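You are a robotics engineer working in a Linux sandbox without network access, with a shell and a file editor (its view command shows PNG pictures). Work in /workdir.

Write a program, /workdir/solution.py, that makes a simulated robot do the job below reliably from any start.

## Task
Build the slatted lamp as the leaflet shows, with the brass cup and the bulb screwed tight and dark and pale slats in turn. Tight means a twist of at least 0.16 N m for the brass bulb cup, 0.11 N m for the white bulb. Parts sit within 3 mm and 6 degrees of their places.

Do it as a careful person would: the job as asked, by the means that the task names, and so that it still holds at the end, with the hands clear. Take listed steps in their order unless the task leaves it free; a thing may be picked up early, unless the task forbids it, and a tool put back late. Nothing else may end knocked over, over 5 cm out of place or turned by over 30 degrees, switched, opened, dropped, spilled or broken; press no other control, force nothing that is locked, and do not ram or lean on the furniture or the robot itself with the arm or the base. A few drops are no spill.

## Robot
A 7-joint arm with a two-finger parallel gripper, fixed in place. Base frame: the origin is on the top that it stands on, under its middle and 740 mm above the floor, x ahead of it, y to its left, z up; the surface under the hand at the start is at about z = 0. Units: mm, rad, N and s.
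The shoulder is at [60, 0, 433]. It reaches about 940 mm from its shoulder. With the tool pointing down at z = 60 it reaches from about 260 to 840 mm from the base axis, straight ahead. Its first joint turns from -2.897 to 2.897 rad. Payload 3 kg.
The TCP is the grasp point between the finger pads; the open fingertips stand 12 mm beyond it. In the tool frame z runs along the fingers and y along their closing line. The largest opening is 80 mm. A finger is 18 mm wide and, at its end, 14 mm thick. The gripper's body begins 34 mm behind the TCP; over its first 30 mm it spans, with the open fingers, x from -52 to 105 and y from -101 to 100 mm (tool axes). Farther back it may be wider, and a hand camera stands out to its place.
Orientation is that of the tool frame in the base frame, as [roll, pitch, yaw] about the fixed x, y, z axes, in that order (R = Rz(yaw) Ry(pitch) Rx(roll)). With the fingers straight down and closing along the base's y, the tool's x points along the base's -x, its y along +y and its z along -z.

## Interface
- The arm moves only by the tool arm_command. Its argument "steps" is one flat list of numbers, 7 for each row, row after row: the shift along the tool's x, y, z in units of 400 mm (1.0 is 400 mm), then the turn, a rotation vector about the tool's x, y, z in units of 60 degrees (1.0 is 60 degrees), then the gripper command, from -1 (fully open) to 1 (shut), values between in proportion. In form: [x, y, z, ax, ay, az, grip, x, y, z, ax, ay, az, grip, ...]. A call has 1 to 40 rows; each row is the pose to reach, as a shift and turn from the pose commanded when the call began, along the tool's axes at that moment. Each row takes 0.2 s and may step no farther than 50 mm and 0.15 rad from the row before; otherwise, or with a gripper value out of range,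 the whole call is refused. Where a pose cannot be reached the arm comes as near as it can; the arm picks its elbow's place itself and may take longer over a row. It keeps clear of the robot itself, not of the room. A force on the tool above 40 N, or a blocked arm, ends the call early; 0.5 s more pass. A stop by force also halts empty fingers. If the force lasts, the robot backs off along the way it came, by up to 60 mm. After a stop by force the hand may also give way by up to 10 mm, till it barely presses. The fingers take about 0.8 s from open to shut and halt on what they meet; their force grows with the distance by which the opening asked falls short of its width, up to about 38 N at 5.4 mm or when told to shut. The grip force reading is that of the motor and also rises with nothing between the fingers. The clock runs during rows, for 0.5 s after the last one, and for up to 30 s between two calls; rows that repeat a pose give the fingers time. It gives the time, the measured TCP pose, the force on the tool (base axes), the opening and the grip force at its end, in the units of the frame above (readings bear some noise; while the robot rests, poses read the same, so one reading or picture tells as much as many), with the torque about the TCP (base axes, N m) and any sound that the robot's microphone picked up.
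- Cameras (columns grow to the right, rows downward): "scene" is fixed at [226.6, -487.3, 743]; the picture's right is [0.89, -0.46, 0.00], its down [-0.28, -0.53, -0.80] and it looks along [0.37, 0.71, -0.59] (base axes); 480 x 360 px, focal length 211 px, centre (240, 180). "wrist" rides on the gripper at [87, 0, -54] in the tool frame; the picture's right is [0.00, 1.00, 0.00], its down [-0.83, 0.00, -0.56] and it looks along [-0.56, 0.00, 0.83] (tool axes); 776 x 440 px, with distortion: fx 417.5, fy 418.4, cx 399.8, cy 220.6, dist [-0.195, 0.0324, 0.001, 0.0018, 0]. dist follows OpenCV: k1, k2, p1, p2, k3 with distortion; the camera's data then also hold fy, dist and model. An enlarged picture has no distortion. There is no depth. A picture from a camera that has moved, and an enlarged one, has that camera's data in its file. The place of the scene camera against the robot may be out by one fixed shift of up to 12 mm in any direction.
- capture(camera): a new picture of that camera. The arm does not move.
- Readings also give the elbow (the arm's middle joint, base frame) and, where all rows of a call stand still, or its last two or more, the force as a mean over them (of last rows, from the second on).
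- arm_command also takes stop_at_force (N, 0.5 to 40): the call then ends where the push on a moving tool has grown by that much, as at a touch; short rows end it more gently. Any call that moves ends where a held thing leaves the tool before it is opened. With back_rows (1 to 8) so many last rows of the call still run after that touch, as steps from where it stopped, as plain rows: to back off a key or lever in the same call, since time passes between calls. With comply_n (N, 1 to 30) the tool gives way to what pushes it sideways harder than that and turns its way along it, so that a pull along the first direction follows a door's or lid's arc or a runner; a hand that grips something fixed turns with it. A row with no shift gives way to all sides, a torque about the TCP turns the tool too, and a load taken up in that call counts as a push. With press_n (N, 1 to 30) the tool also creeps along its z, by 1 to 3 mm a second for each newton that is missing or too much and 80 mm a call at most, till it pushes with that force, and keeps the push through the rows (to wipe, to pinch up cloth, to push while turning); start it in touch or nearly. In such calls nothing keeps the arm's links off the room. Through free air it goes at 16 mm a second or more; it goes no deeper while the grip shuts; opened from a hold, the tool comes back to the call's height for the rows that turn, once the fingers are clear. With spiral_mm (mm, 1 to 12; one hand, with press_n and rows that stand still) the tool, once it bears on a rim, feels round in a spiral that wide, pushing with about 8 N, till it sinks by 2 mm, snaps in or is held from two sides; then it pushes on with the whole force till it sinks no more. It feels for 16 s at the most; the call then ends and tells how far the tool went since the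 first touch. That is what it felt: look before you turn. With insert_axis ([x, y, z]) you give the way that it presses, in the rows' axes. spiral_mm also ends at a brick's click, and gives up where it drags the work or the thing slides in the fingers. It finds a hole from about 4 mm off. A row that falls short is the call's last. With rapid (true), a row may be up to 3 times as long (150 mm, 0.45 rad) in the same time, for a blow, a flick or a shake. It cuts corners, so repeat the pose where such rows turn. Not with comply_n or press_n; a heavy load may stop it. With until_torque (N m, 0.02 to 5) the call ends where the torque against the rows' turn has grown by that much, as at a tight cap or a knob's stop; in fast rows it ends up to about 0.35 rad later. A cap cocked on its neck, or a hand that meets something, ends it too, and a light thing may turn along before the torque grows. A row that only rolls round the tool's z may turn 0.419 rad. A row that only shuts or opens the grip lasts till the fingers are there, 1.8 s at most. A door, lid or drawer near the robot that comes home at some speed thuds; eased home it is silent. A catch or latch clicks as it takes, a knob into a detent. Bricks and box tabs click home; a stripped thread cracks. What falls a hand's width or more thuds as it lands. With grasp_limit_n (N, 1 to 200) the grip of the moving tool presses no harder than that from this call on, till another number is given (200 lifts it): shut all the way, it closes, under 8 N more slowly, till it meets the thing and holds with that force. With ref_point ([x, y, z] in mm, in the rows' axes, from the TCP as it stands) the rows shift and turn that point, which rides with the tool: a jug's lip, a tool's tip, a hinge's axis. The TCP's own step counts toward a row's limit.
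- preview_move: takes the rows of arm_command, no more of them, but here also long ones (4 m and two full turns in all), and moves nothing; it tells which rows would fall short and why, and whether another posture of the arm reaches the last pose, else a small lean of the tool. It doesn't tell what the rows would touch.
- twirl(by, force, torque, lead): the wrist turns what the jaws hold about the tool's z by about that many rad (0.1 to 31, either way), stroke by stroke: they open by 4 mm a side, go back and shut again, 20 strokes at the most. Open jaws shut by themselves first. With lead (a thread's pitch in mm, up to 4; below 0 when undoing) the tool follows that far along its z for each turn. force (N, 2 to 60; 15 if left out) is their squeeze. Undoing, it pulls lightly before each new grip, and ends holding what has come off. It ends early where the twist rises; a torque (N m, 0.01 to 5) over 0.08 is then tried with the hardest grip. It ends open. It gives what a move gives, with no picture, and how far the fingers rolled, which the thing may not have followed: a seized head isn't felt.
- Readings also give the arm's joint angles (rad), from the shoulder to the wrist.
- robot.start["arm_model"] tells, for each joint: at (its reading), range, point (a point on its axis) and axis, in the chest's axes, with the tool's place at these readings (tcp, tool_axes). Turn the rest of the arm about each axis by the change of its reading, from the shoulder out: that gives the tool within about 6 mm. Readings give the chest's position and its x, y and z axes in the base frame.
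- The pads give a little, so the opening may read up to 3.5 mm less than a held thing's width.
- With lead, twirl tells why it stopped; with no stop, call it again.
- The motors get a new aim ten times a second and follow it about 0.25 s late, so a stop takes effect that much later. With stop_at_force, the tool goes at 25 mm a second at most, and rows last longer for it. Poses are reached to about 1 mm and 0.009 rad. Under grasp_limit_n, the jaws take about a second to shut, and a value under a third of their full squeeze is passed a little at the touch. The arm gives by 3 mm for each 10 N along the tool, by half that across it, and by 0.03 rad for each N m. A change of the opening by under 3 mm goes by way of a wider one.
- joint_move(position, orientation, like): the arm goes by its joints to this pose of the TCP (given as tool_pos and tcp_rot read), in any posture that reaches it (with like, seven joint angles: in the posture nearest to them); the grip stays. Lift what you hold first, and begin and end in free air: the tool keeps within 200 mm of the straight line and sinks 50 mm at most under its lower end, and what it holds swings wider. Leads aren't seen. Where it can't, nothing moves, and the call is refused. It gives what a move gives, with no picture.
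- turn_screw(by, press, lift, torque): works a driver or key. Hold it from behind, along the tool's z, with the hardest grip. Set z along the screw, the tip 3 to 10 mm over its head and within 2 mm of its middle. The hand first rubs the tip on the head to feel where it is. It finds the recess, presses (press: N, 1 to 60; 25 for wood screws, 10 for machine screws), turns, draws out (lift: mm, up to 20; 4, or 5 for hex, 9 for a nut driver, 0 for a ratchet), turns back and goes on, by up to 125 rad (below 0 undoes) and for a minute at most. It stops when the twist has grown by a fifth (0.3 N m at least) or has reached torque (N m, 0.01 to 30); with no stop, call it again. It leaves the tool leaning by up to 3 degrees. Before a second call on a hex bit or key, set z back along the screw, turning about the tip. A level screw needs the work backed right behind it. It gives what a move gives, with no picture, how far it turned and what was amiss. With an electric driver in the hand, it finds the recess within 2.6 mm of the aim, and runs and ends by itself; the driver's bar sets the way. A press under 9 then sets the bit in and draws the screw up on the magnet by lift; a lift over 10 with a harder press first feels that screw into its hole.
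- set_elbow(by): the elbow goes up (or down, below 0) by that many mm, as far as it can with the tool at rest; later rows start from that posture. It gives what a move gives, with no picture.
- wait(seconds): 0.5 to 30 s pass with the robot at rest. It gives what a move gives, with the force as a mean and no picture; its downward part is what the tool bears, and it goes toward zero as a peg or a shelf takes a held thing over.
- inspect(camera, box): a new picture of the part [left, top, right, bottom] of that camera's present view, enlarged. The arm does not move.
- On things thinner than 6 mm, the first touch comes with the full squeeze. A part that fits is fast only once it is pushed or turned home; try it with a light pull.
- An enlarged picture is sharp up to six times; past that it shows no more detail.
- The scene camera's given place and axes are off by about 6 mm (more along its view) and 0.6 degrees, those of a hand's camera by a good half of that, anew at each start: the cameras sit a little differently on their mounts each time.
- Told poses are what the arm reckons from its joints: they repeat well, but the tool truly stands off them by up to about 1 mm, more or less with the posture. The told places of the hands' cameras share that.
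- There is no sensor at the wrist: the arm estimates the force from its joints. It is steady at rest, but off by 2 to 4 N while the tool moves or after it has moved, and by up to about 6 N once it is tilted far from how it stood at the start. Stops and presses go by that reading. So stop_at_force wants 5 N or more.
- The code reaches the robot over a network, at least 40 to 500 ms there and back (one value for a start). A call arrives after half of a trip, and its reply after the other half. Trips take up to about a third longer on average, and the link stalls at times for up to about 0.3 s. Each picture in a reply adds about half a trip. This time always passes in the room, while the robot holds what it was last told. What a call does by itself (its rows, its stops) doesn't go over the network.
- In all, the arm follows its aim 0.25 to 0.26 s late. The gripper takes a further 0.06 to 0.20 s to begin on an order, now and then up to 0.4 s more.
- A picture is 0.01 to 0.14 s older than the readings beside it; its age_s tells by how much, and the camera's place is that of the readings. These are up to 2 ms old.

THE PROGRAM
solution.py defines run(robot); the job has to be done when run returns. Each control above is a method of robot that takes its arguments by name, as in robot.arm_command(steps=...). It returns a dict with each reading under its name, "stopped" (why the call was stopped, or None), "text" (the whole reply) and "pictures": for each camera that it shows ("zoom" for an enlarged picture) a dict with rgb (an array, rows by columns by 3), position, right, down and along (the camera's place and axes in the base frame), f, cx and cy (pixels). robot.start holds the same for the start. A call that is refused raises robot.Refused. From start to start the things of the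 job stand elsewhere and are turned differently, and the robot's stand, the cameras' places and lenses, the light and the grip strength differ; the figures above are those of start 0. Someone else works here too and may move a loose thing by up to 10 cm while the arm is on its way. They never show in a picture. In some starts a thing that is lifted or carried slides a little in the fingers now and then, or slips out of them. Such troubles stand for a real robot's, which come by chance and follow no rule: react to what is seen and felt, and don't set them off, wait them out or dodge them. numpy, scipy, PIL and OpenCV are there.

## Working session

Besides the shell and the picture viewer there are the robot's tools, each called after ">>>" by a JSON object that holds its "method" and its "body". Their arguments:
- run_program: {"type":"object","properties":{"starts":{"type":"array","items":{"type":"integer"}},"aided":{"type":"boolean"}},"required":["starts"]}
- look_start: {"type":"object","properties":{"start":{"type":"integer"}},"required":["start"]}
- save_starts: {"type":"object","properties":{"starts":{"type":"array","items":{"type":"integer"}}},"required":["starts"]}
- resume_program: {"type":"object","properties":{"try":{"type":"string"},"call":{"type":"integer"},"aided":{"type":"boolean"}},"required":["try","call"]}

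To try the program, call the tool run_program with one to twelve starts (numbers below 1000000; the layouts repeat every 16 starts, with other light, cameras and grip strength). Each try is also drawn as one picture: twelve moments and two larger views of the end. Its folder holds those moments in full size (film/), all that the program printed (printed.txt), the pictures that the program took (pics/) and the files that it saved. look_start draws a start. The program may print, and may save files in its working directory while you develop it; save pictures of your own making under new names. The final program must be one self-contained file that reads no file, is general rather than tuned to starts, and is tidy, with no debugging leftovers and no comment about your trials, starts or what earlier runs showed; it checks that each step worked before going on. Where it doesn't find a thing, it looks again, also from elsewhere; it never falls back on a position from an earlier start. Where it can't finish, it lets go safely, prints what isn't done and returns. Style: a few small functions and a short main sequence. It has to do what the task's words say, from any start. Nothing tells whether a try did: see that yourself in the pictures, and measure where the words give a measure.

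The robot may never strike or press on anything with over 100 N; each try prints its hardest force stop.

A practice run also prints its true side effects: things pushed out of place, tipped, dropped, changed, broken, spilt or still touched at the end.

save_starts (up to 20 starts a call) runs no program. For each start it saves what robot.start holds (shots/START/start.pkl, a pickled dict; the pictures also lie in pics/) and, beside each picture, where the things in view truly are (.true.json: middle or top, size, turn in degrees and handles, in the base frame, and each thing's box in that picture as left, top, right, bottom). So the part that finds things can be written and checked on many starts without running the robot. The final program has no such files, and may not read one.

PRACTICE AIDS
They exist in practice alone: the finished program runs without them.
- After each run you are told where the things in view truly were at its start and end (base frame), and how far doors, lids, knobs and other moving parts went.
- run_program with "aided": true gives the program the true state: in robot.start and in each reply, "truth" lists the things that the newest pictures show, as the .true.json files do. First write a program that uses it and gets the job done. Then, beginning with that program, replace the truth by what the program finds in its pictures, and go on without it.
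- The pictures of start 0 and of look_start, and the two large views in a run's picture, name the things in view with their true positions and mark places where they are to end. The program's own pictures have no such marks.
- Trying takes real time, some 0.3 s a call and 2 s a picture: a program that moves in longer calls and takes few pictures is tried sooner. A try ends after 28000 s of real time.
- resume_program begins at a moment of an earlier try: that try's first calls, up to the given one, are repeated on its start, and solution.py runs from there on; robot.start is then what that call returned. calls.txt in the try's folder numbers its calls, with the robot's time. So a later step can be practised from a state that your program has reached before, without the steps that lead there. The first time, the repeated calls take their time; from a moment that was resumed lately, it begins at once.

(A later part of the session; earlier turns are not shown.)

```bash
cd /workdir; cat src/d_bench.py
```

```text
# ---------------------------------------------------------------- keeping track of things

SLIDE = (4, 4, 0, 0, 0, .08)            # how far off a thing that stands on the bench may be from a guess
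TUMBLE = (3, 3, 4, .08, .08, .12)       # and one that has fallen
IN_SLOT = (.7, 1.5, .3, .025, .01, .01)
SETTLED = (2.5, 2.5, .3, .006, .006, .02)
# How a held part may sit: how far it has slid down, its play about that, and how much speaks against it.
STEADY, SWUNG = (0, (.8, .6, 1, 0, .008), 0), (0, (1.5, .6, 2, 0, .05), .35)
SLID = [(slide, (.6, .6, 3, .012, .008), .45) for slide in (5, 10, 15, 20)]
SWINGS = (0, .3, -.2)                   # each sweep of a search looks from other places
FOUND = .06                             # the least score of a true find


class Bench:
    """The workplace as last seen, and the ways to look at it."""

    def __init__(self, robot):
        self.robot, self.arm, self.correction = robot, Arm(robot), shift()
        self.parts = [Part(name) for name in ORDER]
        self.foot, *_, self.hub, self.cup, self.bulb = self.parts[:8]
        self.slats, self.finger = self.parts[8:], Part('black finger')
        self.rack, self.block, self.leaflet = Part('wooden rack'), Part('maple block'), Part('white leaflet')
        self.foot.mounted, self.foot.done, self.foot.seat = True, True, shift()

    def things(self, *but):
        things = [*self.parts, self.rack, self.block, self.leaflet]
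        return [thing for thing in things if thing.pose is not None and thing not in but]

    def lamp(self):
        return [part for part in self.parts if part.mounted]

    def lamp_top(self):
        return max(part.pose[2, 3] + part.height for part in self.lamp())

    def set_lamp(self):
        foot = shift(*self.foot.pose[:2, 3])
        for part in self.lamp():
            part.pose = foot @ part.seat

    def mount(self, *parts):
        for part in parts:
            part.mounted, part.seat = True, shift(*-self.foot.pose[:2, 3]) @ part.pose

    def riders(self, part):
        return self.lamp()[1:] if part is self.foot else []

    def solids(self, *but):
        solids = ROBOT_SOLIDS + [solid for thing in self.things(self.arm.held, *but) for solid in thing.solids()]
        if self.rack.pose is not None:
            solids.append((self.rack.pose, (-1500, MAT[1, 1] + 10, 0), (1500, 1000, 800), 0))   # the wall
        if self.leaflet.pose is not None:
            solids.append((self.leaflet.pose, (-225, 0, 0), (225, 170, 305), 0))                # its stand
        return solids

    def on_mat(self, points, margin):
        local = apply(inv(self.rack.pose), points)[..., :2]
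        return ((local > MAT[0] + margin) & (local < MAT[1] - margin)).all(-1)

    def allowed(self, part, poses):
        """Which poses put part on the bench, neither inside another thing nor in mid-air."""
        axis = apply(poses, np.outer([.3, .5, .7], UP) * min(part.height, 2 * part.middle[2]))
        lowest = apply(poses, part.skin[::3])[..., 2].min(1)
        props = [solid for other in self.things(part, self.leaflet, *self.riders(part)) for solid in other.solids()]
        borne = (lowest < 10) | (distance(np.column_stack([axis[:, 1, :2], lowest]), props + ROBOT_SOLIDS[:1]) < 12)
        free = (distance(axis + 4 * UP, self.solids(part, *self.riders(part))) > 1).all(1) & (lowest > -7)
        return borne & free & (self.rack.pose is None or self.on_mat(axis, 15 if part.round else 30).all(1))

    # ---- taking pictures

    def view(self, load=None):
        """A picture from where the hand is, with the fingers and the load in the way."""
        hand = [copy(part) for part in (self.finger, self.finger, load) if part]
        for finger, side in zip(hand, (0, np.pi)):
            finger.pose = self.arm.tool @ turn(z=side) @ shift(0, self.arm.reply['width'] / 2 + 9.5) @ turn(x=.13)
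        return View(self.robot.capture(camera='wrist')['pictures']['wrist'], hand, self.correction)

    def overview(self, swing):
        """Views of the mat from high up, on a sweep round the shoulder and back."""
        stations = [(azimuth, 1.35) for azimuth in (-1.6, -.9, -.2, .5, 1.2)]
        stations += [(azimuth, -1.35) for azimuth in (1.6, 1, .3, -.4)]
        views = [self.view(self.arm.held) for azimuth, roll in stations
                 if self.arm.travel(from_polar(azimuth + swing, 350, 450, roll=roll), self.solids(), 420)]
        return [view for view in views if view.mat[0] < min(view.mat[0] for view in views) + .05]

    def look_round(self, spot, height=15, swing=0):
        """Views of a spot from nearby, from four directions as different as the room allows."""
        arm, views = self.arm, []
        yaw, lean = grid(np.arange(12) * np.pi / 6 + swing, [-.25, 0, .15, .3, .6])
        standoff = shift(0, 0, -315) if arm.held else shift(126, 0, -261)
        tools = shift(*spot[:2], height) @ turn(z=yaw) @ turn(y=lean) @ DOWN @ standoff
        costs, sights = arm.costs(tools, 40, self.solids()), tools[:, :3, :3] @ [-.56, 0, .83]
        while len(views) < 4 and np.isfinite(costs).any():
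            rolls = np.abs([to_polar(tool)[5] - to_polar(arm.tool)[5] for tool in tools])
            best = np.argmin(costs + .5 * rolls)
            if arm.travel(tools[best], self.solids(), tools[best, 2, 3]):
                views.append(self.view(arm.held))
                costs += 12 * np.maximum(0, .7 - norm(sights - sights[best], axis=1))
            costs[best] = np.inf
        return views

    # ---- finding things

    def locate(self, part, seeds, views, spread, least=FOUND):
        """Searches the views for part near the seeds; returns the score of the find, or zero if there is none."""
        riders = self.riders(part)
        score, pose = search(part, riders, seeds.reshape(-1, 4, 4), views, self.things(part, *riders), spread,
                             self.allowed, tries=12 if part.kind == 'slat' else 3)
        print('   locate', part.name, round(score, 3), pose is not None and (pose[:3, 3], round(np.degrees(tilt(pose @ DOWN)))))  # DEV
        if score <= least:
            return 0
        part.pose = pose
        return score

    def locate_standing(self, part, views):
        """Searches for part upright: on the mat or, if it is a slat, in a slot, where its edges may be faint."""
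        if not part.round:
            slots = np.concatenate([self.rack.pose @ RACK_SLOTS, self.hub.pose @ HUB_SLOTS])
            slots = slots[norm(slots[:, :2, 3] - part.centre[:2], axis=1) < 130]
            return self.locate(part, slots[:, None] @ turn(x=[-.13, 0, .13]), views, IN_SLOT, FOUND / 2)
        spots = blobs(part, views, part.middle[2])[:12]
        x, y, yaw = grid(range(-12, 13, 6), range(-12, 13, 6), np.arange(6 if part is self.hub else 1) * np.pi / 24)
        return self.locate(part, shift(*spots.T[:2])[:, None] @ shift(x, y) @ turn(z=yaw), views, SLIDE)

    def locate_fallen(self, part, views):
        """Searches for part in any attitude, and tries the best find end for end too."""
        if len(views) < 2:
            return 0
        corners = np.array([section(0, *np.ptp(MAT, axis=0) / 2 + width) for width in range(-4, 26, 5)])
        rim = np.linspace(corners, np.roll(corners, 1, 1), 60).reshape(60, -1, 3)
        for view in views:
            view.discount(self.things(part, self.arm.held, *(other for other in self.parts if other.lost)),
                          apply(self.rack.pose @ shift(*MAT.mean(0)), rim))
        score, solids = self.locate_standing(part, views), self.solids(part, self.rack)
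        if score > FOUND and not part.round:
            return score
        seeds = guesses(part, views, lambda points: (distance(points, solids) > 0) & self.on_mat(points, 20))
        score = self.locate(part, seeds, views, TUMBLE, max(1.1 * score, FOUND)) or score
        if score <= FOUND:
            return score
        slide, flip = grid([-10, 0, 10], [0, 1])
        self.locate(part, part.pose @ shift(z=slide + flip * part.height) @ turn(x=flip * np.pi), views, TUMBLE, 1.02 * score)
        if part.kind in ('ball', 'disc', 'spool') and part.pose[2, 2] < 0:
            part.pose = part.pose @ shift(z=part.height) @ turn(x=np.pi)
        centre, axis = part.centre, part.pose[:3, 2]
        if part.round and axis[2] > .99:
            part.pose = shift(*centre) @ turn(*np.cross(axis, UP)) @ shift(*-centre) @ part.pose
        elif part.round:
            part.pose = part.pose @ turn(z=np.arctan2(part.pose[2, 1], part.pose[2, 0]))
        lowest = apply(part.pose, part.points)[:, 2].min()
        part.pose = shift(z=-lowest * (lowest < 3)) @ part.pose
        return score

    def locate_rack(self, views):
        """Finds the rack with its slats, and the block, which is fixed to the bench like the rack."""
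        spots = blobs(self.rack, views, 35)
        spots = spots[distance(spots, self.solids()) > 30][:5]
        x, y, yaw = grid(np.arange(-96, 97, 12), np.arange(-30, 31, 10), np.arange(30) * np.pi / 30)
        seeds = shift(*spots.T[:2])[:, None] @ turn(z=yaw) @ shift(x, y)
        if not self.locate(self.rack, seeds, views, (6, 6, 0, 0, 0, .05)):
            return
        pose = self.rack.pose @ turn(z=np.pi * (inv(self.rack.pose)[1, 3] > 0))
        self.rack.pose, self.block.pose = pose, pose @ shift(-420, 45)
        for slat, slot in zip(self.slats, pose @ RACK_SLOTS):
            slat.pose = slot
        darkness = []
        for slat in self.slats:
            points = apply(slat.pose, np.outer(range(50, 111, 10), UP))
            pixels = [(view, view.pixels(points[view.sees(points, self.things(slat))])) for view in views]
            darkness.append(np.mean(np.concatenate(
                [view.read(view.shade('walnut') - view.shade('maple'), some) for view, some in pixels] + [[0]])))
        for slat, slot in zip(self.slats, np.argsort(darkness)[::-1]):
            slat.pose = pose @ RACK_SLOTS[slot]
        print('   darkness', np.round(darkness, 2))  # DEV

    def survey(self):
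        """Finds everything on the bench, and learns how the camera sits on the hand."""
        self.arm.get_ready()
        views, rounds = [], self.parts[:8]
        for swing in SWINGS:
            views = views[-9:] + self.overview(swing)
            rough = [Part(part.name, shift(*spot[:2])) for part in rounds for spot in blobs(part, views, part.middle[2])[:1]]
            self.correction = calibrate(rough, views, [], self.correction)
            for part in (self.foot, self.hub, self.rack, *rounds):
                if part.pose is None:
                    self.locate_rack(views) if part is self.rack else self.locate_standing(part, views)
            if self.rack.pose is not None and self.leaflet.pose is None:
                x, y, yaw = grid(np.arange(-760, 200, 16), np.arange(0, 220, 8), np.arange(-5, 6) / 25)
                seeds = self.rack.pose @ shift(x, y, 2) @ turn(z=yaw) @ turn(x=-np.pi / 6)
                self.locate(self.leaflet, seeds, views, (9, 3, 3, .003, .015, .02))
            missing = [thing for thing in (self.rack, *rounds, self.leaflet) if thing.pose is None]
            if not missing:
                break
        if missing and missing[0] is not self.leaflet:
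            raise Missing(f'the {missing[0].name} is nowhere to be seen')
        near = self.look_round(self.foot.centre)
        self.correction = calibrate(rounds, views + near, self.things(), self.correction)
        fit([self.rack, self.block, *self.slats], views + near, self.things(), (2, 2, 0, 0, 0, .01))
        self.take_stock(near)

    def find(self, part):
        """Looks for part round its last place, then all over the bench. Each find is confirmed from nearby."""
        locate, last = self.locate_standing if part is self.foot else self.locate_fallen, part.pose
        self.arm.unwind(self.solids())
        for swing in SWINGS:
            part.pose, swept = last, False
            for _ in range(4):
                spot = part.centre
                by_lamp = norm((spot - self.foot.centre)[:2]) < 110 and (swing <= 0 or part is self.foot)
                views = self.look_round(spot, self.lamp_top() - 110 if by_lamp else max(spot[2], 15), swing)
                if not locate(part, views):
                    part.pose = last
                    if swept or not locate(part, self.overview(swing)):
                        break
                    swept = True
                elif norm((part.centre - spot)[:2]) < 110:
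                    part.lost = False
                    self.set_lamp()
                    return self.take_stock(views, part)
        raise Missing(f'the {part.name} is nowhere to be seen')

    def take_stock(self, views, *but):
        """Checks the foot and the loose parts that the views show well, and marks those that have moved."""
        for part in self.parts:
            if (part is self.foot or not part.mounted) and part not in (self.arm.held, *but):
                others = self.things(part)
                showing = [view for view in views if view.sees(apply(part.pose, part.skin), others).mean() > .4]
                if len(showing) > 1 and fit([copy(part)], showing, others, SETTLED)[0] < .55:
                    print(astray(part))

    # ---- looking again at what is known

    def look_at(self, part):
        """Refines the pose of a part that is about to be taken, and makes sure that it is at rest."""
        for _ in range(3):
            before, centre = part.pose, part.centre
            match = fit([part], [self.view()], self.things(), SETTLED, shift(*centre))[0]
            print('   look', part.name, round(match, 2), part.centre - centre)  # DEV
            if match < .6:
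                break
            if norm(part.centre - centre) < 2:
                return self.set_lamp()
        part.pose = before
        raise astray(part)

    def look_in_hand(self, view, *ways):
        """Refines how the held part sits in the fingers, going by the likeliest of these ways."""
        arm, part = self.arm, self.arm.held
        others, trials = self.things(part), []
        for slide, spread, doubt in ways:
            part.pose = shift(z=-slide) @ arm.tool @ arm.usual_hold
            match = fit([part], [view], others, (*spread, .05 * part.round), levelled(arm.tool))[0]
            trials.append((min(height_match(part, view, others), match + .1) - doubt, doubt, part.pose))
        score, doubt, part.pose = max(trials, key=lambda trial: trial[0])
        before = arm.tool @ arm.usual_hold  # DEV
        print('slid' if doubt else '   hand', part.name, [round(float(t[0]), 2) for t in trials], (part.pose - before)[:3, 3] @ levelled(arm.tool)[:3, :3], np.degrees(rotvec(part.pose @ inv(before))))  # DEV
        if score < .3:
            raise Mishap(f'the {part.name} has turned in the fingers')
        arm.hold = inv(arm.tool) @ part.pose
        if doubt:
            arm.usual_hold = arm.hold

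    def look_at_lamp(self, view, *group):
        """Refines the lamp's pose, then that of a group of its parts, which have play."""
        before, hub, built = self.foot.pose, self.hub, [part for part in self.parts if part.done]
        if sum(len(view.visible(part, self.things(part))[0]) for part in built) < 30:   # it is behind the held hub
            return
        if hub.done and not any(slat.mounted for slat in self.slats):
            trials = [copy(hub) for _ in range(5)]
            for trial, swing in zip(trials, (0, 1, -1, 2, -2)):
                trial.pose = hub.pose @ turn(z=swing * np.pi / 20)
            best = max(trials, key=lambda trial: fit([trial], [view], self.things(hub), (3, 3, 0, 0, 0, .05))[0])
            hub.pose = hub.pose @ turn(z=rotvec(inv(hub.pose) @ best.pose)[2])
        match = fit(built, [view], self.things(), (3, 3, 0, 0, 0, .02))[0]
        print('   lamp', round(match, 2), (self.foot.pose - before)[:2, 3])  # DEV
        if match < .5 or norm((self.foot.pose - before)[:2, 3]) > 9:
            self.foot.pose = before
            self.set_lamp()
            raise astray(self.foot)
        if group:
            centre = group[0].centre  # DEV
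            match = fit(group, [view], self.things(), (.7, .7, 0, 0, 0, .02))[0]  # DEV:fit(group, [view], self.things(), (.7, .7, 0, 0, 0, .02))
            print('   base', round(match, 2), group[0].centre - centre)  # DEV
        self.mount(*built)
        self.set_lamp()

    def height_on_lamp(self, part):
        """Tells how far a part that was put on the lamp stands above its seat; in doubt it looks from all round."""
        views, seen = [self.view()], copy(part)
        self.look_at_lamp(views[0])
        for again in (False, True):
            views, seen.pose = self.look_round(part.centre, part.centre[2]) if again else views, part.pose
            match = fit([seen], views, self.things(part), (.7, .7, 3, 0, 0, .02))[0]
            print('   seat', part.name, round(match, 2), (inv(part.pose) @ seen.pose)[:3, 3])  # DEV
            if match > .6:
                height = (seen.pose - part.pose)[2, 3]
                part.pose = shift(z=-height) @ seen.pose
                self.mount(part)
                return height
        part.mounted, part.pose = False, shift(*part.centre[:2])
        raise astray(part, 'is not on the lamp')
```

```bash
cd /workdir; cat src/e_job.py
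```

```text
# ---------------------------------------------------------------- the job

LEANS = np.radians(np.arange(-64, 65, 8))
SKEWS = np.radians(np.arange(-75, 91, 15))
ROUND = turn(z=np.arange(24) * np.pi / 12)
HOVER = 45    # how far from a grasp the hand comes in
CLEAR = 14    # how far over a rim a part is lined up
# A slat that leans towards -x, either way round, with its lower corner just short of the origin.
HOOKS = shift(-2) @ turn(y=np.repeat([-.45, -.6, -.7], 2)) @ shift(9.4, 0, -1) @ turn(z=[0, np.pi] * 3)
NUDGES = [(0, 0), (0, 0), (2, 0), (-2, 0), (0, 1.5), (0, -1.5), (4, 0), (-4, 0), (0, 0)]   # in the levelled tool's axes


def on_lamp(goals):
    return goals[..., 2, 3] > 100


def off_reach(spots):
    """How far each spot lies outside the ring in which the hand works easily."""
    return np.abs(norm(spots[:, :2] - [60, 0], axis=1) - 520) - 160


def lean_costs(tools):
    """The cost of leaning each tool as it does; infinite if it leans too far, ahead or sideways."""
    return np.where((tilt(tools) < 1.15) & (np.abs(tools[..., 2, 1]) < .4), 3 * tilt(tools), np.inf)


def grasps(part, rough=False):
    """Tool poses that hold part, the poses to come from, the widths held and the costs.

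    Rough ones are only good for moving a fallen part: they are anywhere along it, and askew.
    """
    sides = ROUND if part.round else ROUND[::6]
    slopes = np.abs((part.pose @ sides)[:, 2, 1])
    sides = sides[slopes < max(.1 if part.round else .3, slopes.min() + .01)]
    holds = np.linspace(8, part.height - 8, int(part.height / 15)) if rough else part.holds
    side, lean, hold, skew = grid(range(len(sides)), LEANS[::1 + rough], holds, SKEWS if rough and len(sides) < 9 else 0)
    frames = levelled(part.pose @ shift(z=hold) @ sides[side])
    outline = part.edges[:, 0]
    floors = {h: apply(part.pose, outline[np.abs(outline[:, 2] - h) < 12.5])[:, 2].min() + 2 for h in holds}
    rise = np.maximum([floors[h] for h in hold] + 12 * np.cos(lean) + 9 * np.abs(np.sin(lean)) - frames[:, 2, 3], 0)
    tools = frames @ shift(z=rise) @ turn(z=skew) @ turn(y=lean) @ DOWN
    hovers = shift(z=HOVER) @ tools if part.kind in ('slat', 'foot') else tools @ shift(z=-HOVER)
    if rough:
        x, y, z = np.moveaxis(apply(inv(tools) @ part.pose, part.skin), -1, 0)
        widths = 10 * np.ceil(np.max(np.abs(y) * (np.abs(x) < 14) * (z < 16), 1) / 5)
        costs = 4 * np.abs(lean) + 8 * np.abs(skew) + np.abs(hold - part.middle[2]) / 15
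        return tools, hovers, widths, np.where((widths > 0) & (widths <= 70), costs, np.inf)
    across = (np.abs(sides[side, 0, 1]) > .5) & (not part.round)
    return tools, hovers, np.where(across, 30, part.width), 8 * np.abs(lean) + 3 * across + np.abs(hold - holds[0]) / 5


class Job(Bench):
    """The steps of the work."""

    def __init__(self, robot):
        super().__init__(robot)
        self.dice, self.whim = np.random.default_rng(0), 0   # after mishaps, grasps are chosen more and more at random

    # ---- where a part can be held, and where it can go

    def reach_costs(self, tools, hovers, openings, touched, absent=()):
        """The cost of each short move from a hover to a tool pose, where the fingers may touch those parts."""
        spared = [solid for part in touched for solid in part.solids()]
        costs = np.zeros(len(tools))
        for opening in set(openings):
            some = openings == opening
            both = self.arm.costs(np.concatenate([tools[some], hovers[some]]), opening, self.solids(*touched, *absent), spared)
            costs[some] = both.reshape(2, -1).mean(0)
        return costs

    def headroom(self, goals):
        """How far over each goal a part is brought first: over the lamp's top if the goal is on the lamp."""
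        return np.where(on_lamp(goals), self.lamp_top() + 2 * CLEAR - goals[:, 2, 3], HOVER)

    def place_costs(self, part, goals, holds, widths):
        """For each hold (row) and goal (column), the cost of putting part there."""
        tools = goals @ inv(holds)[:, None]
        hovers, costs = shift(z=self.headroom(goals)) @ tools, lean_costs(tools)
        some = np.isfinite(costs)
        core = [other for other in self.lamp() if other.round and part is not self.foot]
        costs[some] += self.reach_costs(tools[some], hovers[some], (widths + 8)[some.nonzero()[0]],
                                        core, [part, *self.riders(part)])
        return costs

    def options(self, part, goals, rough=False):
        """The grasps (cost, tool, hover, width) with which part can be put at one of the goals, best first."""
        tools, hovers, widths, costs = grasps(part, rough)
        holds = inv(tools) @ part.pose
        costs = costs + lean_costs(goals @ inv(holds)[:, None]).min(1, initial=np.inf)
        costs += self.dice.uniform(0, self.whim, len(costs))
        some = np.isfinite(costs)
        costs[some] += self.reach_costs(tools[some], hovers[some], widths[some] + 10, [part])
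        best = np.argsort(costs)[:min(16, np.isfinite(costs).sum())]
        costs = costs[best] + self.place_costs(part, goals, holds[best], widths[best]).min(1, initial=np.inf)
        return [(cost, tools[i], hovers[i], widths[i]) for cost, i in sorted(zip(costs, best)) if np.isfinite(cost)]

    def handiness(self, part, goals):
        return min((option[0] for option in self.options(part, goals)), default=np.inf)

    def base(self, part):
        """What part goes onto."""
        return {'slat': self.hub, 'bulb': self.cup}.get(part.kind, self.foot)

    def seats(self, part):
        """The poses at which part is let go on the lamp."""
        base = self.base(part)
        if part.kind == 'slat':
            return self.vacant(base.pose @ HUB_SLOTS[int(part.colour == 'maple')::2])
        height = max(SEATS[part.kind] + THREADS.get(part.kind, [0])[0], 160 - part.holds[0])
        return shift(*base.pose[:2, 3], height) @ ROUND

    def vacant(self, slots):
        """Both ways round for each slot that has no slat in it or lying over it."""
        solids = [solid for slat in self.slats if slat is not self.arm.held for solid in slat.solids()]
        slots = slots[distance(apply(slots, shift(*grid([-12, 0, 12], 0, [18, 40, 100]))[:, :3, 3]), solids).min(1) > 3]
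        return np.concatenate([slots, slots @ turn(z=np.pi)])

    def room(self, part, spots):
        """How far each spot on the mat is from everything but part."""
        solids = self.solids(part, *self.riders(part))
        return np.minimum(distance(spots + 10 * UP, solids), distance(spots + 80 * UP, ROBOT_SOLIDS) - 80)

    def clearings(self, part):
        """Free places on the mat, as poses; the roomy ones near to part come first."""
        spots = (self.rack.pose @ shift(*grid(np.arange(*MAT[:, 0], 20), np.arange(*MAT[:, 1], 20))))[:, :3, 3]
        room = self.room(part, spots)
        costs = np.maximum(170 - room, 0) + norm(spots - part.centre, axis=1) / 4
        fine = (room > 90) & self.on_mat(spots, 100) & (off_reach(spots) < 0)
        return shift(*spots[fine][np.argsort(costs[fine])].T)

    def ranked(self, part, places, goals):
        """Of sets of poses for part, those from which it can go on to the goals: the handiest ones, and the others."""
        pose, costs = part.pose, np.zeros(len(places))
        for index, place in enumerate(places):
            part.pose = place[0]
            costs[index] = self.handiness(part, goals)
        part.pose, best = pose, costs < costs.min(initial=np.inf) + 5
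        return places[best].reshape(-1, 4, 4), places[np.isfinite(costs) & ~best].reshape(-1, 4, 4)

    def standing_places(self, part):
        """Where part can be put down upright, on its way to the lamp."""
        slots = self.vacant(self.rack.pose @ RACK_SLOTS).reshape(2, -1, 4, 4).swapaxes(0, 1)
        return self.ranked(part, self.clearings(part)[:40:8, None] @ ROUND if part.round else slots, self.seats(part))

    def open_places(self, part, attitudes):
        """Sets of poses with part on the open mat in those attitudes, a set for each of some spots and headings."""
        attitudes = shift(z=-apply(attitudes, part.points)[..., 2].min(1)) @ attitudes
        centred = shift(*-apply(attitudes, part.middle[None])[:, 0, :2].T) @ attitudes
        return (self.clearings(part)[:36:12, None] @ ROUND[::3]).reshape(-1, 1, 4, 4) @ centred

    def lying_places(self, part):
        """Where part can be laid down, to be stood up next. A slat held on edge is let go leaning, to fall flat."""
        rolls = ROUND[::6] if part.round else turn(z=np.radians([90, 270, 20, 200]))
        goals = np.concatenate([self.seats(part), *(places[::4 if part.round else 1] for places in self.standing_places(part))])
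        return self.ranked(part, self.open_places(part, turn(y=np.pi / 2) @ rolls), goals)

    def hooks(self, part):
        """Poses of a slat behind part or with a corner in its bore, and the pulls from there into the open."""
        solids, skin = self.solids(part), apply(part.pose, part.skin)
        ways, pulls = shift(*part.centre[:2]) @ ROUND, -140 * ROUND[:, :3, 0]
        swept = .8 * skin + .2 * part.centre + 3 * UP + np.linspace(pulls / 7, pulls, 7)[:, :, None]
        ends = part.centre * [1, 1, 0] + pulls
        costs = np.maximum(170 - self.room(part, ends), 0) + 3 * np.maximum(off_reach(ends), 0)
        free = np.flatnonzero((distance(swept, solids) > 0).all((0, 2)) & self.on_mat(ends, 60))
        found = []
        for index in free[np.argsort(costs[free])[:5]]:
            x, _, z = apply(inv(ways[index]), skin).T
            hooks = [shift((x + z * np.tan(lean)).max() + 10, 0, z.min() + 4) @ turn(y=-lean) @ ROUND[6::12] for lean in (0, .5)]
            if part.kind in BORES and abs(part.pose[2, 2]) > .99:
                hooks.append(shift(z=z.max() - 5) @ HOOKS)
            found += [(hook, pulls[index]) for hook in ways[index] @ np.concatenate(hooks)
                      if distance(apply(hook, self.slats[0].skin), solids).min() > 3]
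        return found

    def lamp_fits(self, site):
        """Whether the hand has room all round a lamp at site, and can get at every slat beside it."""
        around = np.concatenate([site @ shift(z=z) @ ROUND[::3] @ DOWN for z in (210, 260, 400)])
        fine = np.isfinite(self.arm.costs(around, 50, self.solids(*self.lamp()))).reshape(3, -1)
        if fine.sum(1).min() < 7 or not 335 < norm(site[:2, 3] - [60, 0]) < 720:
            return False
        solids = [(site, (0, 0, 0), (0, 0, 280), 62), *self.solids(*self.parts)]
        for slat in self.slats:
            tools, hovers, _, costs = grasps(slat)
            costs = self.arm.costs(np.concatenate([tools[costs < 6], hovers[costs < 6]]), 40, solids)
            if not np.isfinite(costs.reshape(2, -1).sum(0)).any():
                return False
        return True

    # ---- picking and placing

    def grasp(self, part, goals, rough=False):
        """Grips part in a way that suits one of the goals; returns the pose it came from, or None if there is no way."""
        arm = self.arm
        for _, tool, hover, width in self.options(part, goals, rough):
            arm.grip(width + 10)
            if arm.travel(hover, self.solids(), lowest=hover[2, 3] + 40, then=[tool, hover, *climb(hover, 240)]):
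                break
        else:
            return None
        hold = inv(tool) @ part.pose
        self.look_at(part)
        tool, hover = part.pose @ inv(hold), part.pose @ inv(hold) @ inv(tool) @ hover
        arm.move(hover)
        if not arm.move(tool, stop_at_force=10) and norm((arm.tool - tool)[:3, 3]) > 5:
            arm.move(hover)
            raise astray(part, 'or something else met the fingers too early')
        if not (5 if rough else width - 4) < arm.grip(0) < width + 2:
            print('   width', arm.reply['width'], width)  # DEV
            arm.grip(width + 10)
            arm.move(hover)
            raise astray(part, 'is not between the fingers')
        error = inv(arm.tool) @ tool
        arm.hold = arm.usual_hold = shift(error[0, 3], 0, error[2, 3]) @ turn(y=rotvec(error)[1]) @ hold
        arm.held, arm.least_width = part, 4 if rough else arm.reply['width'] - 4.5
        return hover

    def pick(self, part, goals, rough=False):
        hover = self.grasp(part, goals, rough)
        if hover is not None:
            self.arm.move(shift(z=8) @ self.arm.tool, hover)
        return hover is not None

    def bring(self, goals):
        """Carries the held part to over the handiest goal, and returns that goal."""
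        arm = self.arm
        costs = self.place_costs(arm.held, goals, arm.hold[None], np.array([arm.reply['width']]))[0]
        tools = goals @ inv(arm.hold)
        hovers = shift(z=self.headroom(goals)) @ tools
        for index in np.flatnonzero(np.isfinite(costs)):
            costs[index] += .4 * abs(to_polar(tools[index])[5] - to_polar(arm.tool)[5]) + self.dice.uniform(0, self.whim)
        for index in np.argsort(costs)[:min(6, np.isfinite(costs).sum())]:
            if arm.travel(hovers[index], self.solids(), hovers[index, 2, 3], [tools[index]]):
                return goals[index]
        raise Mishap(f'there is no way to bring the {arm.held.name} to its place')

    def align(self, goal):
        """Shifts the held part to goal, and trims the error that the move leaves."""
        arm = self.arm
        for _ in range(3):
            if norm((arm.held.pose - goal)[:2, 3]) > .5:
                arm.move(goal @ inv(arm.hold))

    def sight(self, goal, *ways):
        """Looks at the held part, and at the lamp if goal is on it; returns where goal then is."""
        part, view = self.arm.held, self.view()
        if on_lamp(goal):
            self.look_at_lamp(view, self.base(part), *(slat for slat in self.slats if slat.mounted))
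            goal = min(self.seats(part), key=lambda seat: norm(seat - goal))
        self.look_in_hand(view, *ways)
        return goal

    def aim(self, goal, height):
        """Brings the held part to that height over goal, till a fresh look shows it there; returns where goal is."""
        arm = self.arm
        for tolerance in (1.2, 1.5, 2.5, 4):
            arm.move(shift(z=height) @ goal @ inv(arm.hold))
            goal = self.sight(goal, STEADY, SWUNG)
            print('   aim', (arm.held.pose - goal)[:3, 3])  # DEV
            if norm((arm.held.pose - goal)[:2, 3]) < tolerance:
                return goal
        raise Mishap(f'the {arm.held.name} does not line up with its place')

    def lower(self, goal, depth):
        """Lowers the held part to goal, that deep in a hole, and returns where goal is.

        If the part lands on the rim, the hand looks again and tries a little to the side.
        """
        arm, part, taken, rim = self.arm, self.arm.held, self.arm.hold, depth
        goal, over = self.sight(goal, STEADY, SWUNG, *SLID), depth + (CLEAR if part.round else 2 * CLEAR)
        for nudge in NUDGES:
            goal = self.aim(goal, over)
            self.align(shift(*levelled(arm.tool)[:2, :2] @ nudge, over) @ goal)
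            arm.sink((arm.tool @ taken - goal)[2, 3] + (2 if part.round else 12))
            for _ in range(3):
                if part is self.hub and (part.pose - goal)[2, 3] > 6:   # its tight bore catches on the rod's thread
                    arm.feel()
                    print('feel', (part.pose - goal)[:3, 3])  # DEV
            height = (arm.tool @ taken - goal)[2, 3]
            print('   lower' if nudge is NUDGES[0] and rim is depth else 'nudge', nudge, round(height, 1), arm.reply['wrist_force'])  # DEV
            if height > -6 and (height < rim - depth / 2 or (part.pose - goal)[2, 3] < 3):
                if part.round:   # it may have tipped off the rim instead
                    self.look_in_hand(self.view(), STEADY, SWUNG)
                return goal
            rim = max(rim, height)
            arm.move(shift(z=max(depth - height, 0) + CLEAR) @ arm.tool)
        raise Mishap(f'the {part.name} does not go in')

    def release(self):
        """Lets go and lifts the hand off."""
        arm = self.arm
        arm.held = None
        arm.grip(arm.reply['width'] + 9)
        arm.move(shift(z=HOVER) @ arm.tool)

    def stand(self, places):
        """Stands the held part at one of the places."""
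        part, place = self.arm.held, self.lower(self.bring(places), TENON)
        self.release()
        part.pose = place

    def lay(self, places):
        """Lowers the held part at one of the places till it touches, and leaves it to be looked for."""
        arm, part = self.arm, self.arm.held
        arm.move(self.bring(places) @ inv(arm.hold), stop_at_force=8)
        self.release()
        part.lost = True

    def unload(self):
        """Frees the hand: stands its part somewhere, or lays it down in the open, or else right below."""
        arm, part = self.arm, self.arm.held
        for put, places in ((self.stand, self.standing_places(part)), (self.lay, self.open_places(part, part.pose[None]))):
            try:
                return put(np.concatenate(places))
            except Mishap:
                if not arm.held:
                    return
        arm.sink(arm.tool[2, 3])
        self.release()
        part.lost = True

    # ---- the steps

    def make_room(self):
        """Moves the foot if the lamp can't be built where it stands: low and in one go, as it is heavy for the grip."""
        arm, foot = self.arm, self.foot
        for site in [] if self.lamp_fits(foot.pose) else self.clearings(foot)[:600:3]:
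            path = np.linspace(foot.pose, site, int(norm((site - foot.pose)[:2, 3]) / 25) + 2)
            if distance(path[:, :3, 3] + 10 * UP, self.solids(*self.lamp())).min() > 73 and self.lamp_fits(site):
                if self.grasp(foot, site[None]) is not None:
                    tools = path @ inv(arm.hold)
                    arm.move(*shift(z=np.linspace(10, 20, len(path))) @ tools, tools[-1])
                    self.release()
                    self.set_lamp()
                return

    def stand_up(self, part):
        """Moves part to a handier place, upright; tells whether there was a way."""
        for places in self.standing_places(part):
            if self.pick(part, places):
                self.stand(places)
                return True
        return False

    def turn_over(self, part):
        """Tips a part that is upside down so far that it falls on its base; tells whether there was a way."""
        if not part.round or part.pose[2, 2] > -.9:
            return False
        places = shift(z=60) @ np.concatenate(self.open_places(part, turn(y=1.03) @ ROUND[::2]))
        if picked := self.pick(part, places):
            self.lay(places)
        return picked

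    def haul(self, part):
        """Lays part down in the open, held in whatever way the hand can get at it; tells whether there was one."""
        as_it_is = self.open_places(part, part.pose[None])[:, 0]
        if self.options(part, as_it_is[:8], rough=True):
            for places in (*self.lying_places(part), as_it_is):
                if self.pick(part, places, rough=True):
                    self.lay(places)
                    return True
        return False

    def clear_way(self, part):
        """Moves the standing slat that is nearest to part to a slot farther off; tells whether there was one."""
        slots = self.vacant(self.rack.pose @ RACK_SLOTS)
        gaps = norm(slots[:, :2, 3] - part.centre[:2], axis=1)
        for gap, index in sorted((norm((slat.centre - part.centre)[:2]), i) for i, slat in enumerate(self.slats)):
            slat, places = self.slats[index], slots[gaps > max(gap + 15, gaps.max(initial=0) - 30)]
            if slat is not part and not slat.mounted and gap < 150 and self.pick(slat, places):
                self.stand(places)
                return True
        return False

    def rake(self, part):
        """Draws part into the open with a slat, where the fingers can't get at it; tells whether there was a way."""
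        arm, found = self.arm, self.hooks(part)
        hooks, loose = np.array([hook for hook, _ in found]), [slat for slat in self.slats if not slat.mounted]
        if not (found and any(self.pick(slat, hooks) for slat in loose if slat is not part)):
            return False
        hook, centre = self.bring(hooks), part.centre
        pull = found[np.argmin(norm(hooks - hook, axis=(1, 2)))][1]
        self.look_in_hand(self.view(), STEADY, *SLID)
        self.look_at(part)
        path = shift(*np.linspace(0, pull - 2 * UP, 8).T) @ shift(*part.centre - centre) @ hook @ inv(arm.hold)
        clear = np.logical_and.accumulate(np.isfinite(arm.costs(path[1:], arm.reply['width'], self.solids(part))))
        arm.move(shift(z=CLEAR) @ path[0])
        arm.move(*path[:clear.sum() + 1], step=5, stop_at_force=10)
        print('rake', part.name, part.centre, pull, clear.sum(), (hook[:3, 3] - centre).round(), round(np.degrees(tilt(hook @ DOWN))), (arm.tool - path[0])[:3, 3]); self.view()  # DEV
        part.pose, part.lost = shift(*(arm.tool - path[0])[:2, 3]) @ part.pose, True
        arm.move(shift(z=HOVER) @ arm.tool)
        self.look_in_hand(self.view(), SWUNG)
        self.unload()
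        return True

    def fetch(self, parts):
        """Takes the handiest of the parts so that it can go on the lamp, or else makes one of them handier."""
        costs = [self.handiness(part, self.seats(part)) for part in parts]
        if any(self.pick(parts[i], self.seats(parts[i])) for i in np.argsort(costs) if np.isfinite(costs[i])):
            return
        remedies = self.stand_up, self.turn_over, self.haul, self.clear_way, self.rake
        if not any(remedy(part) for remedy in remedies for part in parts):
            raise astray(parts[0], 'is out of reach')

    def insert(self):
        """Puts the held part on the lamp and lets go."""
        arm, part = self.arm, self.arm.held
        goal = self.bring(self.seats(part))
        try:
            goal = self.lower(goal, self.lamp_top() - goal[2, 3] if part.round else TENON)
        except Mishap:
            if arm.held:   # what slips out right over its seat may well fall home, and is looked for there first
                raise
        part.lost, part.pose = False, shift(z=SEATS[part.kind] - goal[2, 3]) @ goal
        self.mount(part)
        self.release()

    def screw(self, part, length, pitch, torque):
        """Turns part home, well past the least twist; with less to spare if the whole lamp turns along on the mat."""
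        arm, height = self.arm, min(max(self.height_on_lamp(part), 0), length)
        grip = from_polar(*to_polar(part.pose @ DOWN)[:2], SEATS[part.kind] + height + part.holds[0], roll=.6)
        arm.grip(part.width + 10)
        if not (arm.travel(shift(z=HOVER) @ grip, self.solids()) and arm.move(grip, stop_at_force=10)):
            raise Mishap(f'the fingers did not get to the {part.name}')
        for angle, factor in ((18, 1.5), (4, 1.5), (2, 1.3), (2, 1.15)):
            arm.reply = self.robot.twirl(by=angle, force=20, torque=factor * torque, lead=pitch)
            arm.opening = arm.reply['width']
            print('   twirl', arm.reply['stopped'], arm.reply.get('fingers rolled'), arm.reply.get('heard'), arm.reply['tool_pos'])  # DEV
            if 'twist' in (arm.reply['stopped'] or ''):
                arm.move(shift(z=HOVER) @ arm.tool)
                return
        raise Mishap(f'the {part.name} does not come tight')

    def secure(self, part):
        """Screws part tight if it has a thread, and makes sure that it sits in its place."""
        if part.kind in THREADS:
            self.screw(part, *THREADS[part.kind])
        height = self.height_on_lamp(part)
        if height > 3:
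            if part.kind == 'slat':   # it is taken out and put in afresh
                part.mounted, part.pose = False, shift(z=height) @ part.pose
            raise Mishap(f'the {part.name} stands too high')
        part.done = True

    def step(self):
        """Does the next thing that the lamp needs."""
        todo = [part for part in self.parts if not part.done]
        lost, fresh = [part for part in self.parts if part.lost], [part for part in todo if part.mounted]
        if lost:
            self.find(lost[0])
        elif self.arm.held:
            self.insert()
        elif fresh:
            self.secure(fresh[0])
        else:
            self.arm.unwind(self.solids())
            if not self.hub.mounted:
                self.make_room()
            self.fetch([part for part in todo if part.name == todo[0].name])

    def build(self):
        """Works through the leaflet's steps; gives up after twenty moves in a row that complete no step."""
        arm, idle, upset = self.arm, 0, False
        while not all(part.done for part in self.parts) and idle < 20:
            count = sum(part.done for part in self.parts)
            try:
                if upset:
                    arm.move(*climb(arm.tool, min(arm.tool[2, 3] + 60, 330)))
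                    if arm.held and not self.foot.lost:
                        self.unload()
                self.step()
                upset = False
            except (Mishap, self.robot.Refused) as mishap:
                print(mishap)
                upset, self.whim = True, min(2 * self.whim + .5, 8)
            idle += 1
            if sum(part.done for part in self.parts) > count:
                idle, self.whim, arm.dead_ends = 0, 0, []

    def leave(self):
        """Sets down what is still in the hand, and takes the hand away."""
        with suppress(Mishap):
            if self.arm.held:
                self.unload()
        self.arm.move(*climb(self.arm.tool, 380))


def run(robot):
    job = Job(robot)
    try:
        job.survey()
        job.build()
    except (Mishap, Missing, robot.Refused) as trouble:
        print(trouble)
    job.leave()
    missing = [part.name for part in job.parts if not part.done]
    print('Not in place: ' + ', '.join(missing) if missing else 'The lamp is built.')
```

```bash
cd /workdir; cat src/c_arm.py
```

```text
# ---------------------------------------------------------------- moving

class Mishap(Exception):
    """A step did not work out."""


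class Missing(Exception):
    """A thing can't be found."""


def astray(part, text='is not where it was'):
    """Marks part as one to be looked for, and gives the mishap to raise."""
    part.lost = True
    return Mishap(f'the {part.name} {text}')


def climb(tool, height):
    """Waypoints straight up from tool to that height, leaning where the arm is folded or stretched too far."""
    azimuth, reach, z, side, inward, roll = to_polar(tool)
    if height < z + 25:
        return [tool]
    if reach < 335:
        inward = max(inward, min((335 - reach) / 250, .7))
    if reach > 765:
        inward = min(inward, (765 - reach) / 210)
    return [from_polar(azimuth, reach, level, side, inward, roll) for level in (z + 25, height)]


class Arm:
    """Moves the hand among known solids."""

    def __init__(self, robot):
        self.robot, self.reply, self.chain = robot, robot.start, Chain(robot.start)
        self.opening = robot.start['width']   # as asked for; zero while gripping
        self.held = self.least_width = None   # the part in the hand, and the opening under which it is gone
        self.hold = self.usual_hold = None    # its pose in the tool frame: as last seen, and as expected
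        self.dead_ends = []                   # goals on the way to which the arm has run into something

    @property
    def tool(self):
        pose = shift(*self.reply['tool_pos'])
        pose[:3, :3] = Rotation.from_euler('xyz', self.reply['tcp_rot']).as_matrix()
        return pose

    def rows(self, poses):
        moves = inv(self.tool) @ poses
        grip = np.full(len(moves), np.clip(1 - self.opening / 40, -1, 1))
        return np.column_stack([moves[:, :3, 3] / 400, rotvec(moves) / (np.pi / 3), grip]).ravel().tolist()

    def command(self, poses, **options):
        self.reply = self.robot.arm_command(steps=self.rows(poses), **options)
        if self.held:
            self.held.pose = self.tool @ self.hold
            if self.reply['width'] < self.least_width:
                part, self.held = self.held, None
                part.pose = shift(*part.centre[:2])
                raise astray(part, 'has left the fingers')

    def move(self, *waypoints, step=42, **options):
        """Goes through the waypoints; tells whether it got to the last one without a stop."""
        poses = route([self.tool, *waypoints], step)
        for start in range(0, len(poses), 20):
            self.command(poses[start:start + 20], **options)
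            if self.reply['stopped'] or 'out of reach' in self.reply['text']:
                return False
        return True

    def sink(self, depth):
        """Goes straight down, gently, and stops at a touch."""
        self.move(shift(z=-depth) @ self.tool, step=3.5, stop_at_force=10)

    def feel(self):
        """Presses down lightly, and feels round for the hole."""
        self.command(np.array([self.tool] * 3), press_n=8, spiral_mm=3, insert_axis=(-self.tool[2, :3]).tolist())

    def grip(self, opening):
        self.opening = opening
        self.command(self.tool[None])
        return self.reply['width']

    def reaches(self, waypoints):
        steps = self.rows(route([self.tool, *waypoints], step=130)[:40])
        return 'short' not in self.robot.preview_move(steps=steps)['text']

    def costs(self, tools, opening, solids, spared=(), load=None):
        """How awkward each tool pose is; infinite where it is out of reach or touches something.

        The fingers and the load's points (in the tool frame) may touch the spared solids and the table,
        and the fingers whatever lies right under them.
        """
        angles, joints, axes, reached = self.chain.solve(tools)
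        forearm = joints[:, 4, None] + np.linspace(0, .6, 4)[:, None] * (joints[:, 3] - joints[:, 4])[:, None]
        blade = forearm[:, :3] + 80 * axes[:, 5, None]   # the forearm passes the wrist on one side
        body, tips = apply(tools, HAND[:, :3]), fingers(opening)
        gaps = [distance(forearm, solids) - 72, distance(blade, solids) - 52, body[..., 2] - HAND[:, 3],
                distance(body, [*solids, *spared]) - HAND[:, 3],
                distance(apply(tools, tips[:, :3]) + 3 * UP, solids) - tips[:, 3]]
        if load is not None:
            gaps += [distance(apply(tools, load), solids), apply(tools, load)[..., 2]]
        gap = np.hstack(gaps).min(1)
        strain = 30 * np.maximum(angles[:, 3] - 2.9, 0) + 8 * np.maximum(.8 - angles[:, 3], 0)
        strain += np.interp(np.abs(angles[:, 6] + .6), (1.5, 2.55, 3), (0, 1, 8)) + np.abs(angles[:, 4])
        strain += 15 * np.maximum(.35 - norm(angles[:, [1, 5]], axis=1), 0)   # with both straight, the arm wanders
        strain += (angles[:, 5] < .2) * np.maximum(72 - distance(apply(tools, WRIST), solids).min(1), 0) / 6
        return np.where(reached & (gap > 2), strain + (np.maximum(25 - gap, 0) / 8) ** 2, np.inf)

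    def way(self, goal, solids, lowest=0):
        """Waypoints up, across at no less than the lowest height, and down to goal; None if all are blocked."""
        start, ways = self.tool, []
        azimuth, *_, roll = (to_polar(start) + to_polar(goal)) / 2
        eased = from_polar(*to_polar(start)[:3], roll=np.clip(to_polar(start)[5], -1.8, 3.3))
        for rise in (0, 50, 110, 180, 280):
            height = max(start[2, 3], goal[2, 3], lowest) + rise
            up, down = climb(start, height), climb(goal, height)[::-1]
            ways.append([*up, *down, goal])
            ways.append([up[0], climb(eased, height)[-1], from_polar(azimuth, 420, height, roll=roll), *down, goal])
        routes = [route([start, *way], step=25) for way in ways]
        load = apply(self.hold, self.held.skin) if self.held else None
        costs = self.costs(np.concatenate(routes), self.reply['width'], solids, load=load) + .3
        totals = [part[1:].sum() for part in np.split(costs, np.cumsum([len(poses) for poses in routes])[:-1])]
        return ways[np.argmin(totals)] if np.isfinite(min(totals)) else None

    def travel(self, goal, solids, lowest=0, then=()):
        """Goes to goal through free air, if there is a way and the poses after it are in reach too."""
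        if any(norm((goal - end)[:3, 3]) < 60 and norm(rotvec(inv(end) @ goal)) < .5 for end in self.dead_ends):
            return False
        self.raise_elbow()
        way = self.way(goal, solids, lowest)
        if way is None or not self.reaches([*way, *then]):
            return False
        if not self.move(*way):
            if 'something outside' in self.reply['text']:
                self.dead_ends.append(goal)
            raise Mishap('the arm was stopped on its way')
        return True

    def raise_elbow(self):
        angles, joints, _, reached = self.chain.solve(self.tool[None])
        sag = joints[0, 3, 2] - self.reply['elbow'][2]
        if reached[0] and angles[0, 3] < 2.95 and sag > 15:
            self.reply = self.robot.set_elbow(by=float(sag))

    def repose(self, goal):
        """Goes to goal by the joints, ending with the elbow up; tells whether there was a way."""
        try:
            self.reply = self.robot.joint_move(
                position=goal[:3, 3].tolist(), like=self.chain.solve(goal[None])[0][0].tolist(),
                orientation=Rotation.from_matrix(goal[:3, :3]).as_euler('xyz').tolist())
        except self.robot.Refused:
            return False
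        return True

    def ready_pose(self):
        return from_polar(np.clip(to_polar(self.tool)[0], -1, 1), 360, 450)

    def get_ready(self):
        """Goes high over the bench. A forearm caught behind the post comes back between post and shoulder."""
        (azimuth, reach, z, _, _, roll), ready = to_polar(self.tool), self.ready_pose()
        self.move(from_polar(azimuth, reach, max(z, 330), roll=roll))
        if not self.repose(ready) and azimuth > 1.5:
            self.move(from_polar(azimuth, 500, 400, roll=roll), from_polar(3.1, 500, 450, roll=roll))
            self.reply = self.robot.set_elbow(by=200)
            self.move(from_polar(3.1, 130, 680), from_polar(1, 130, 680))
            self.repose(ready)

    def swings_freely(self, goal, solids):
        """Whether the hand is empty and keeps off the solids if it goes to goal by the joints."""
        angles = np.linspace(self.reply['joint angles'], self.chain.solve(goal[None])[0][0], 30)
        hand = np.vstack([HAND, fingers(self.reply['width'])])
        return not self.held and (distance(apply(self.chain.forward(angles)[0], hand[:, :3]), solids) > hand[:, 3] + 5).all()

    def unwind(self, solids):
        """Turns shoulder and wrist back if they have flipped over, as they may when the hand works close to the stand."""
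        flipped, ready = np.abs(self.reply['joint angles'])[[2, 4]].max() > 1.6, self.ready_pose()
        if flipped and (self.travel(ready, solids, 420) or self.swings_freely(ready, solids)):
            ok = self.repose(ready)  # DEV:self.repose(ready)
            print('unwind', ok, self.reply['joint angles'])  # DEV
```

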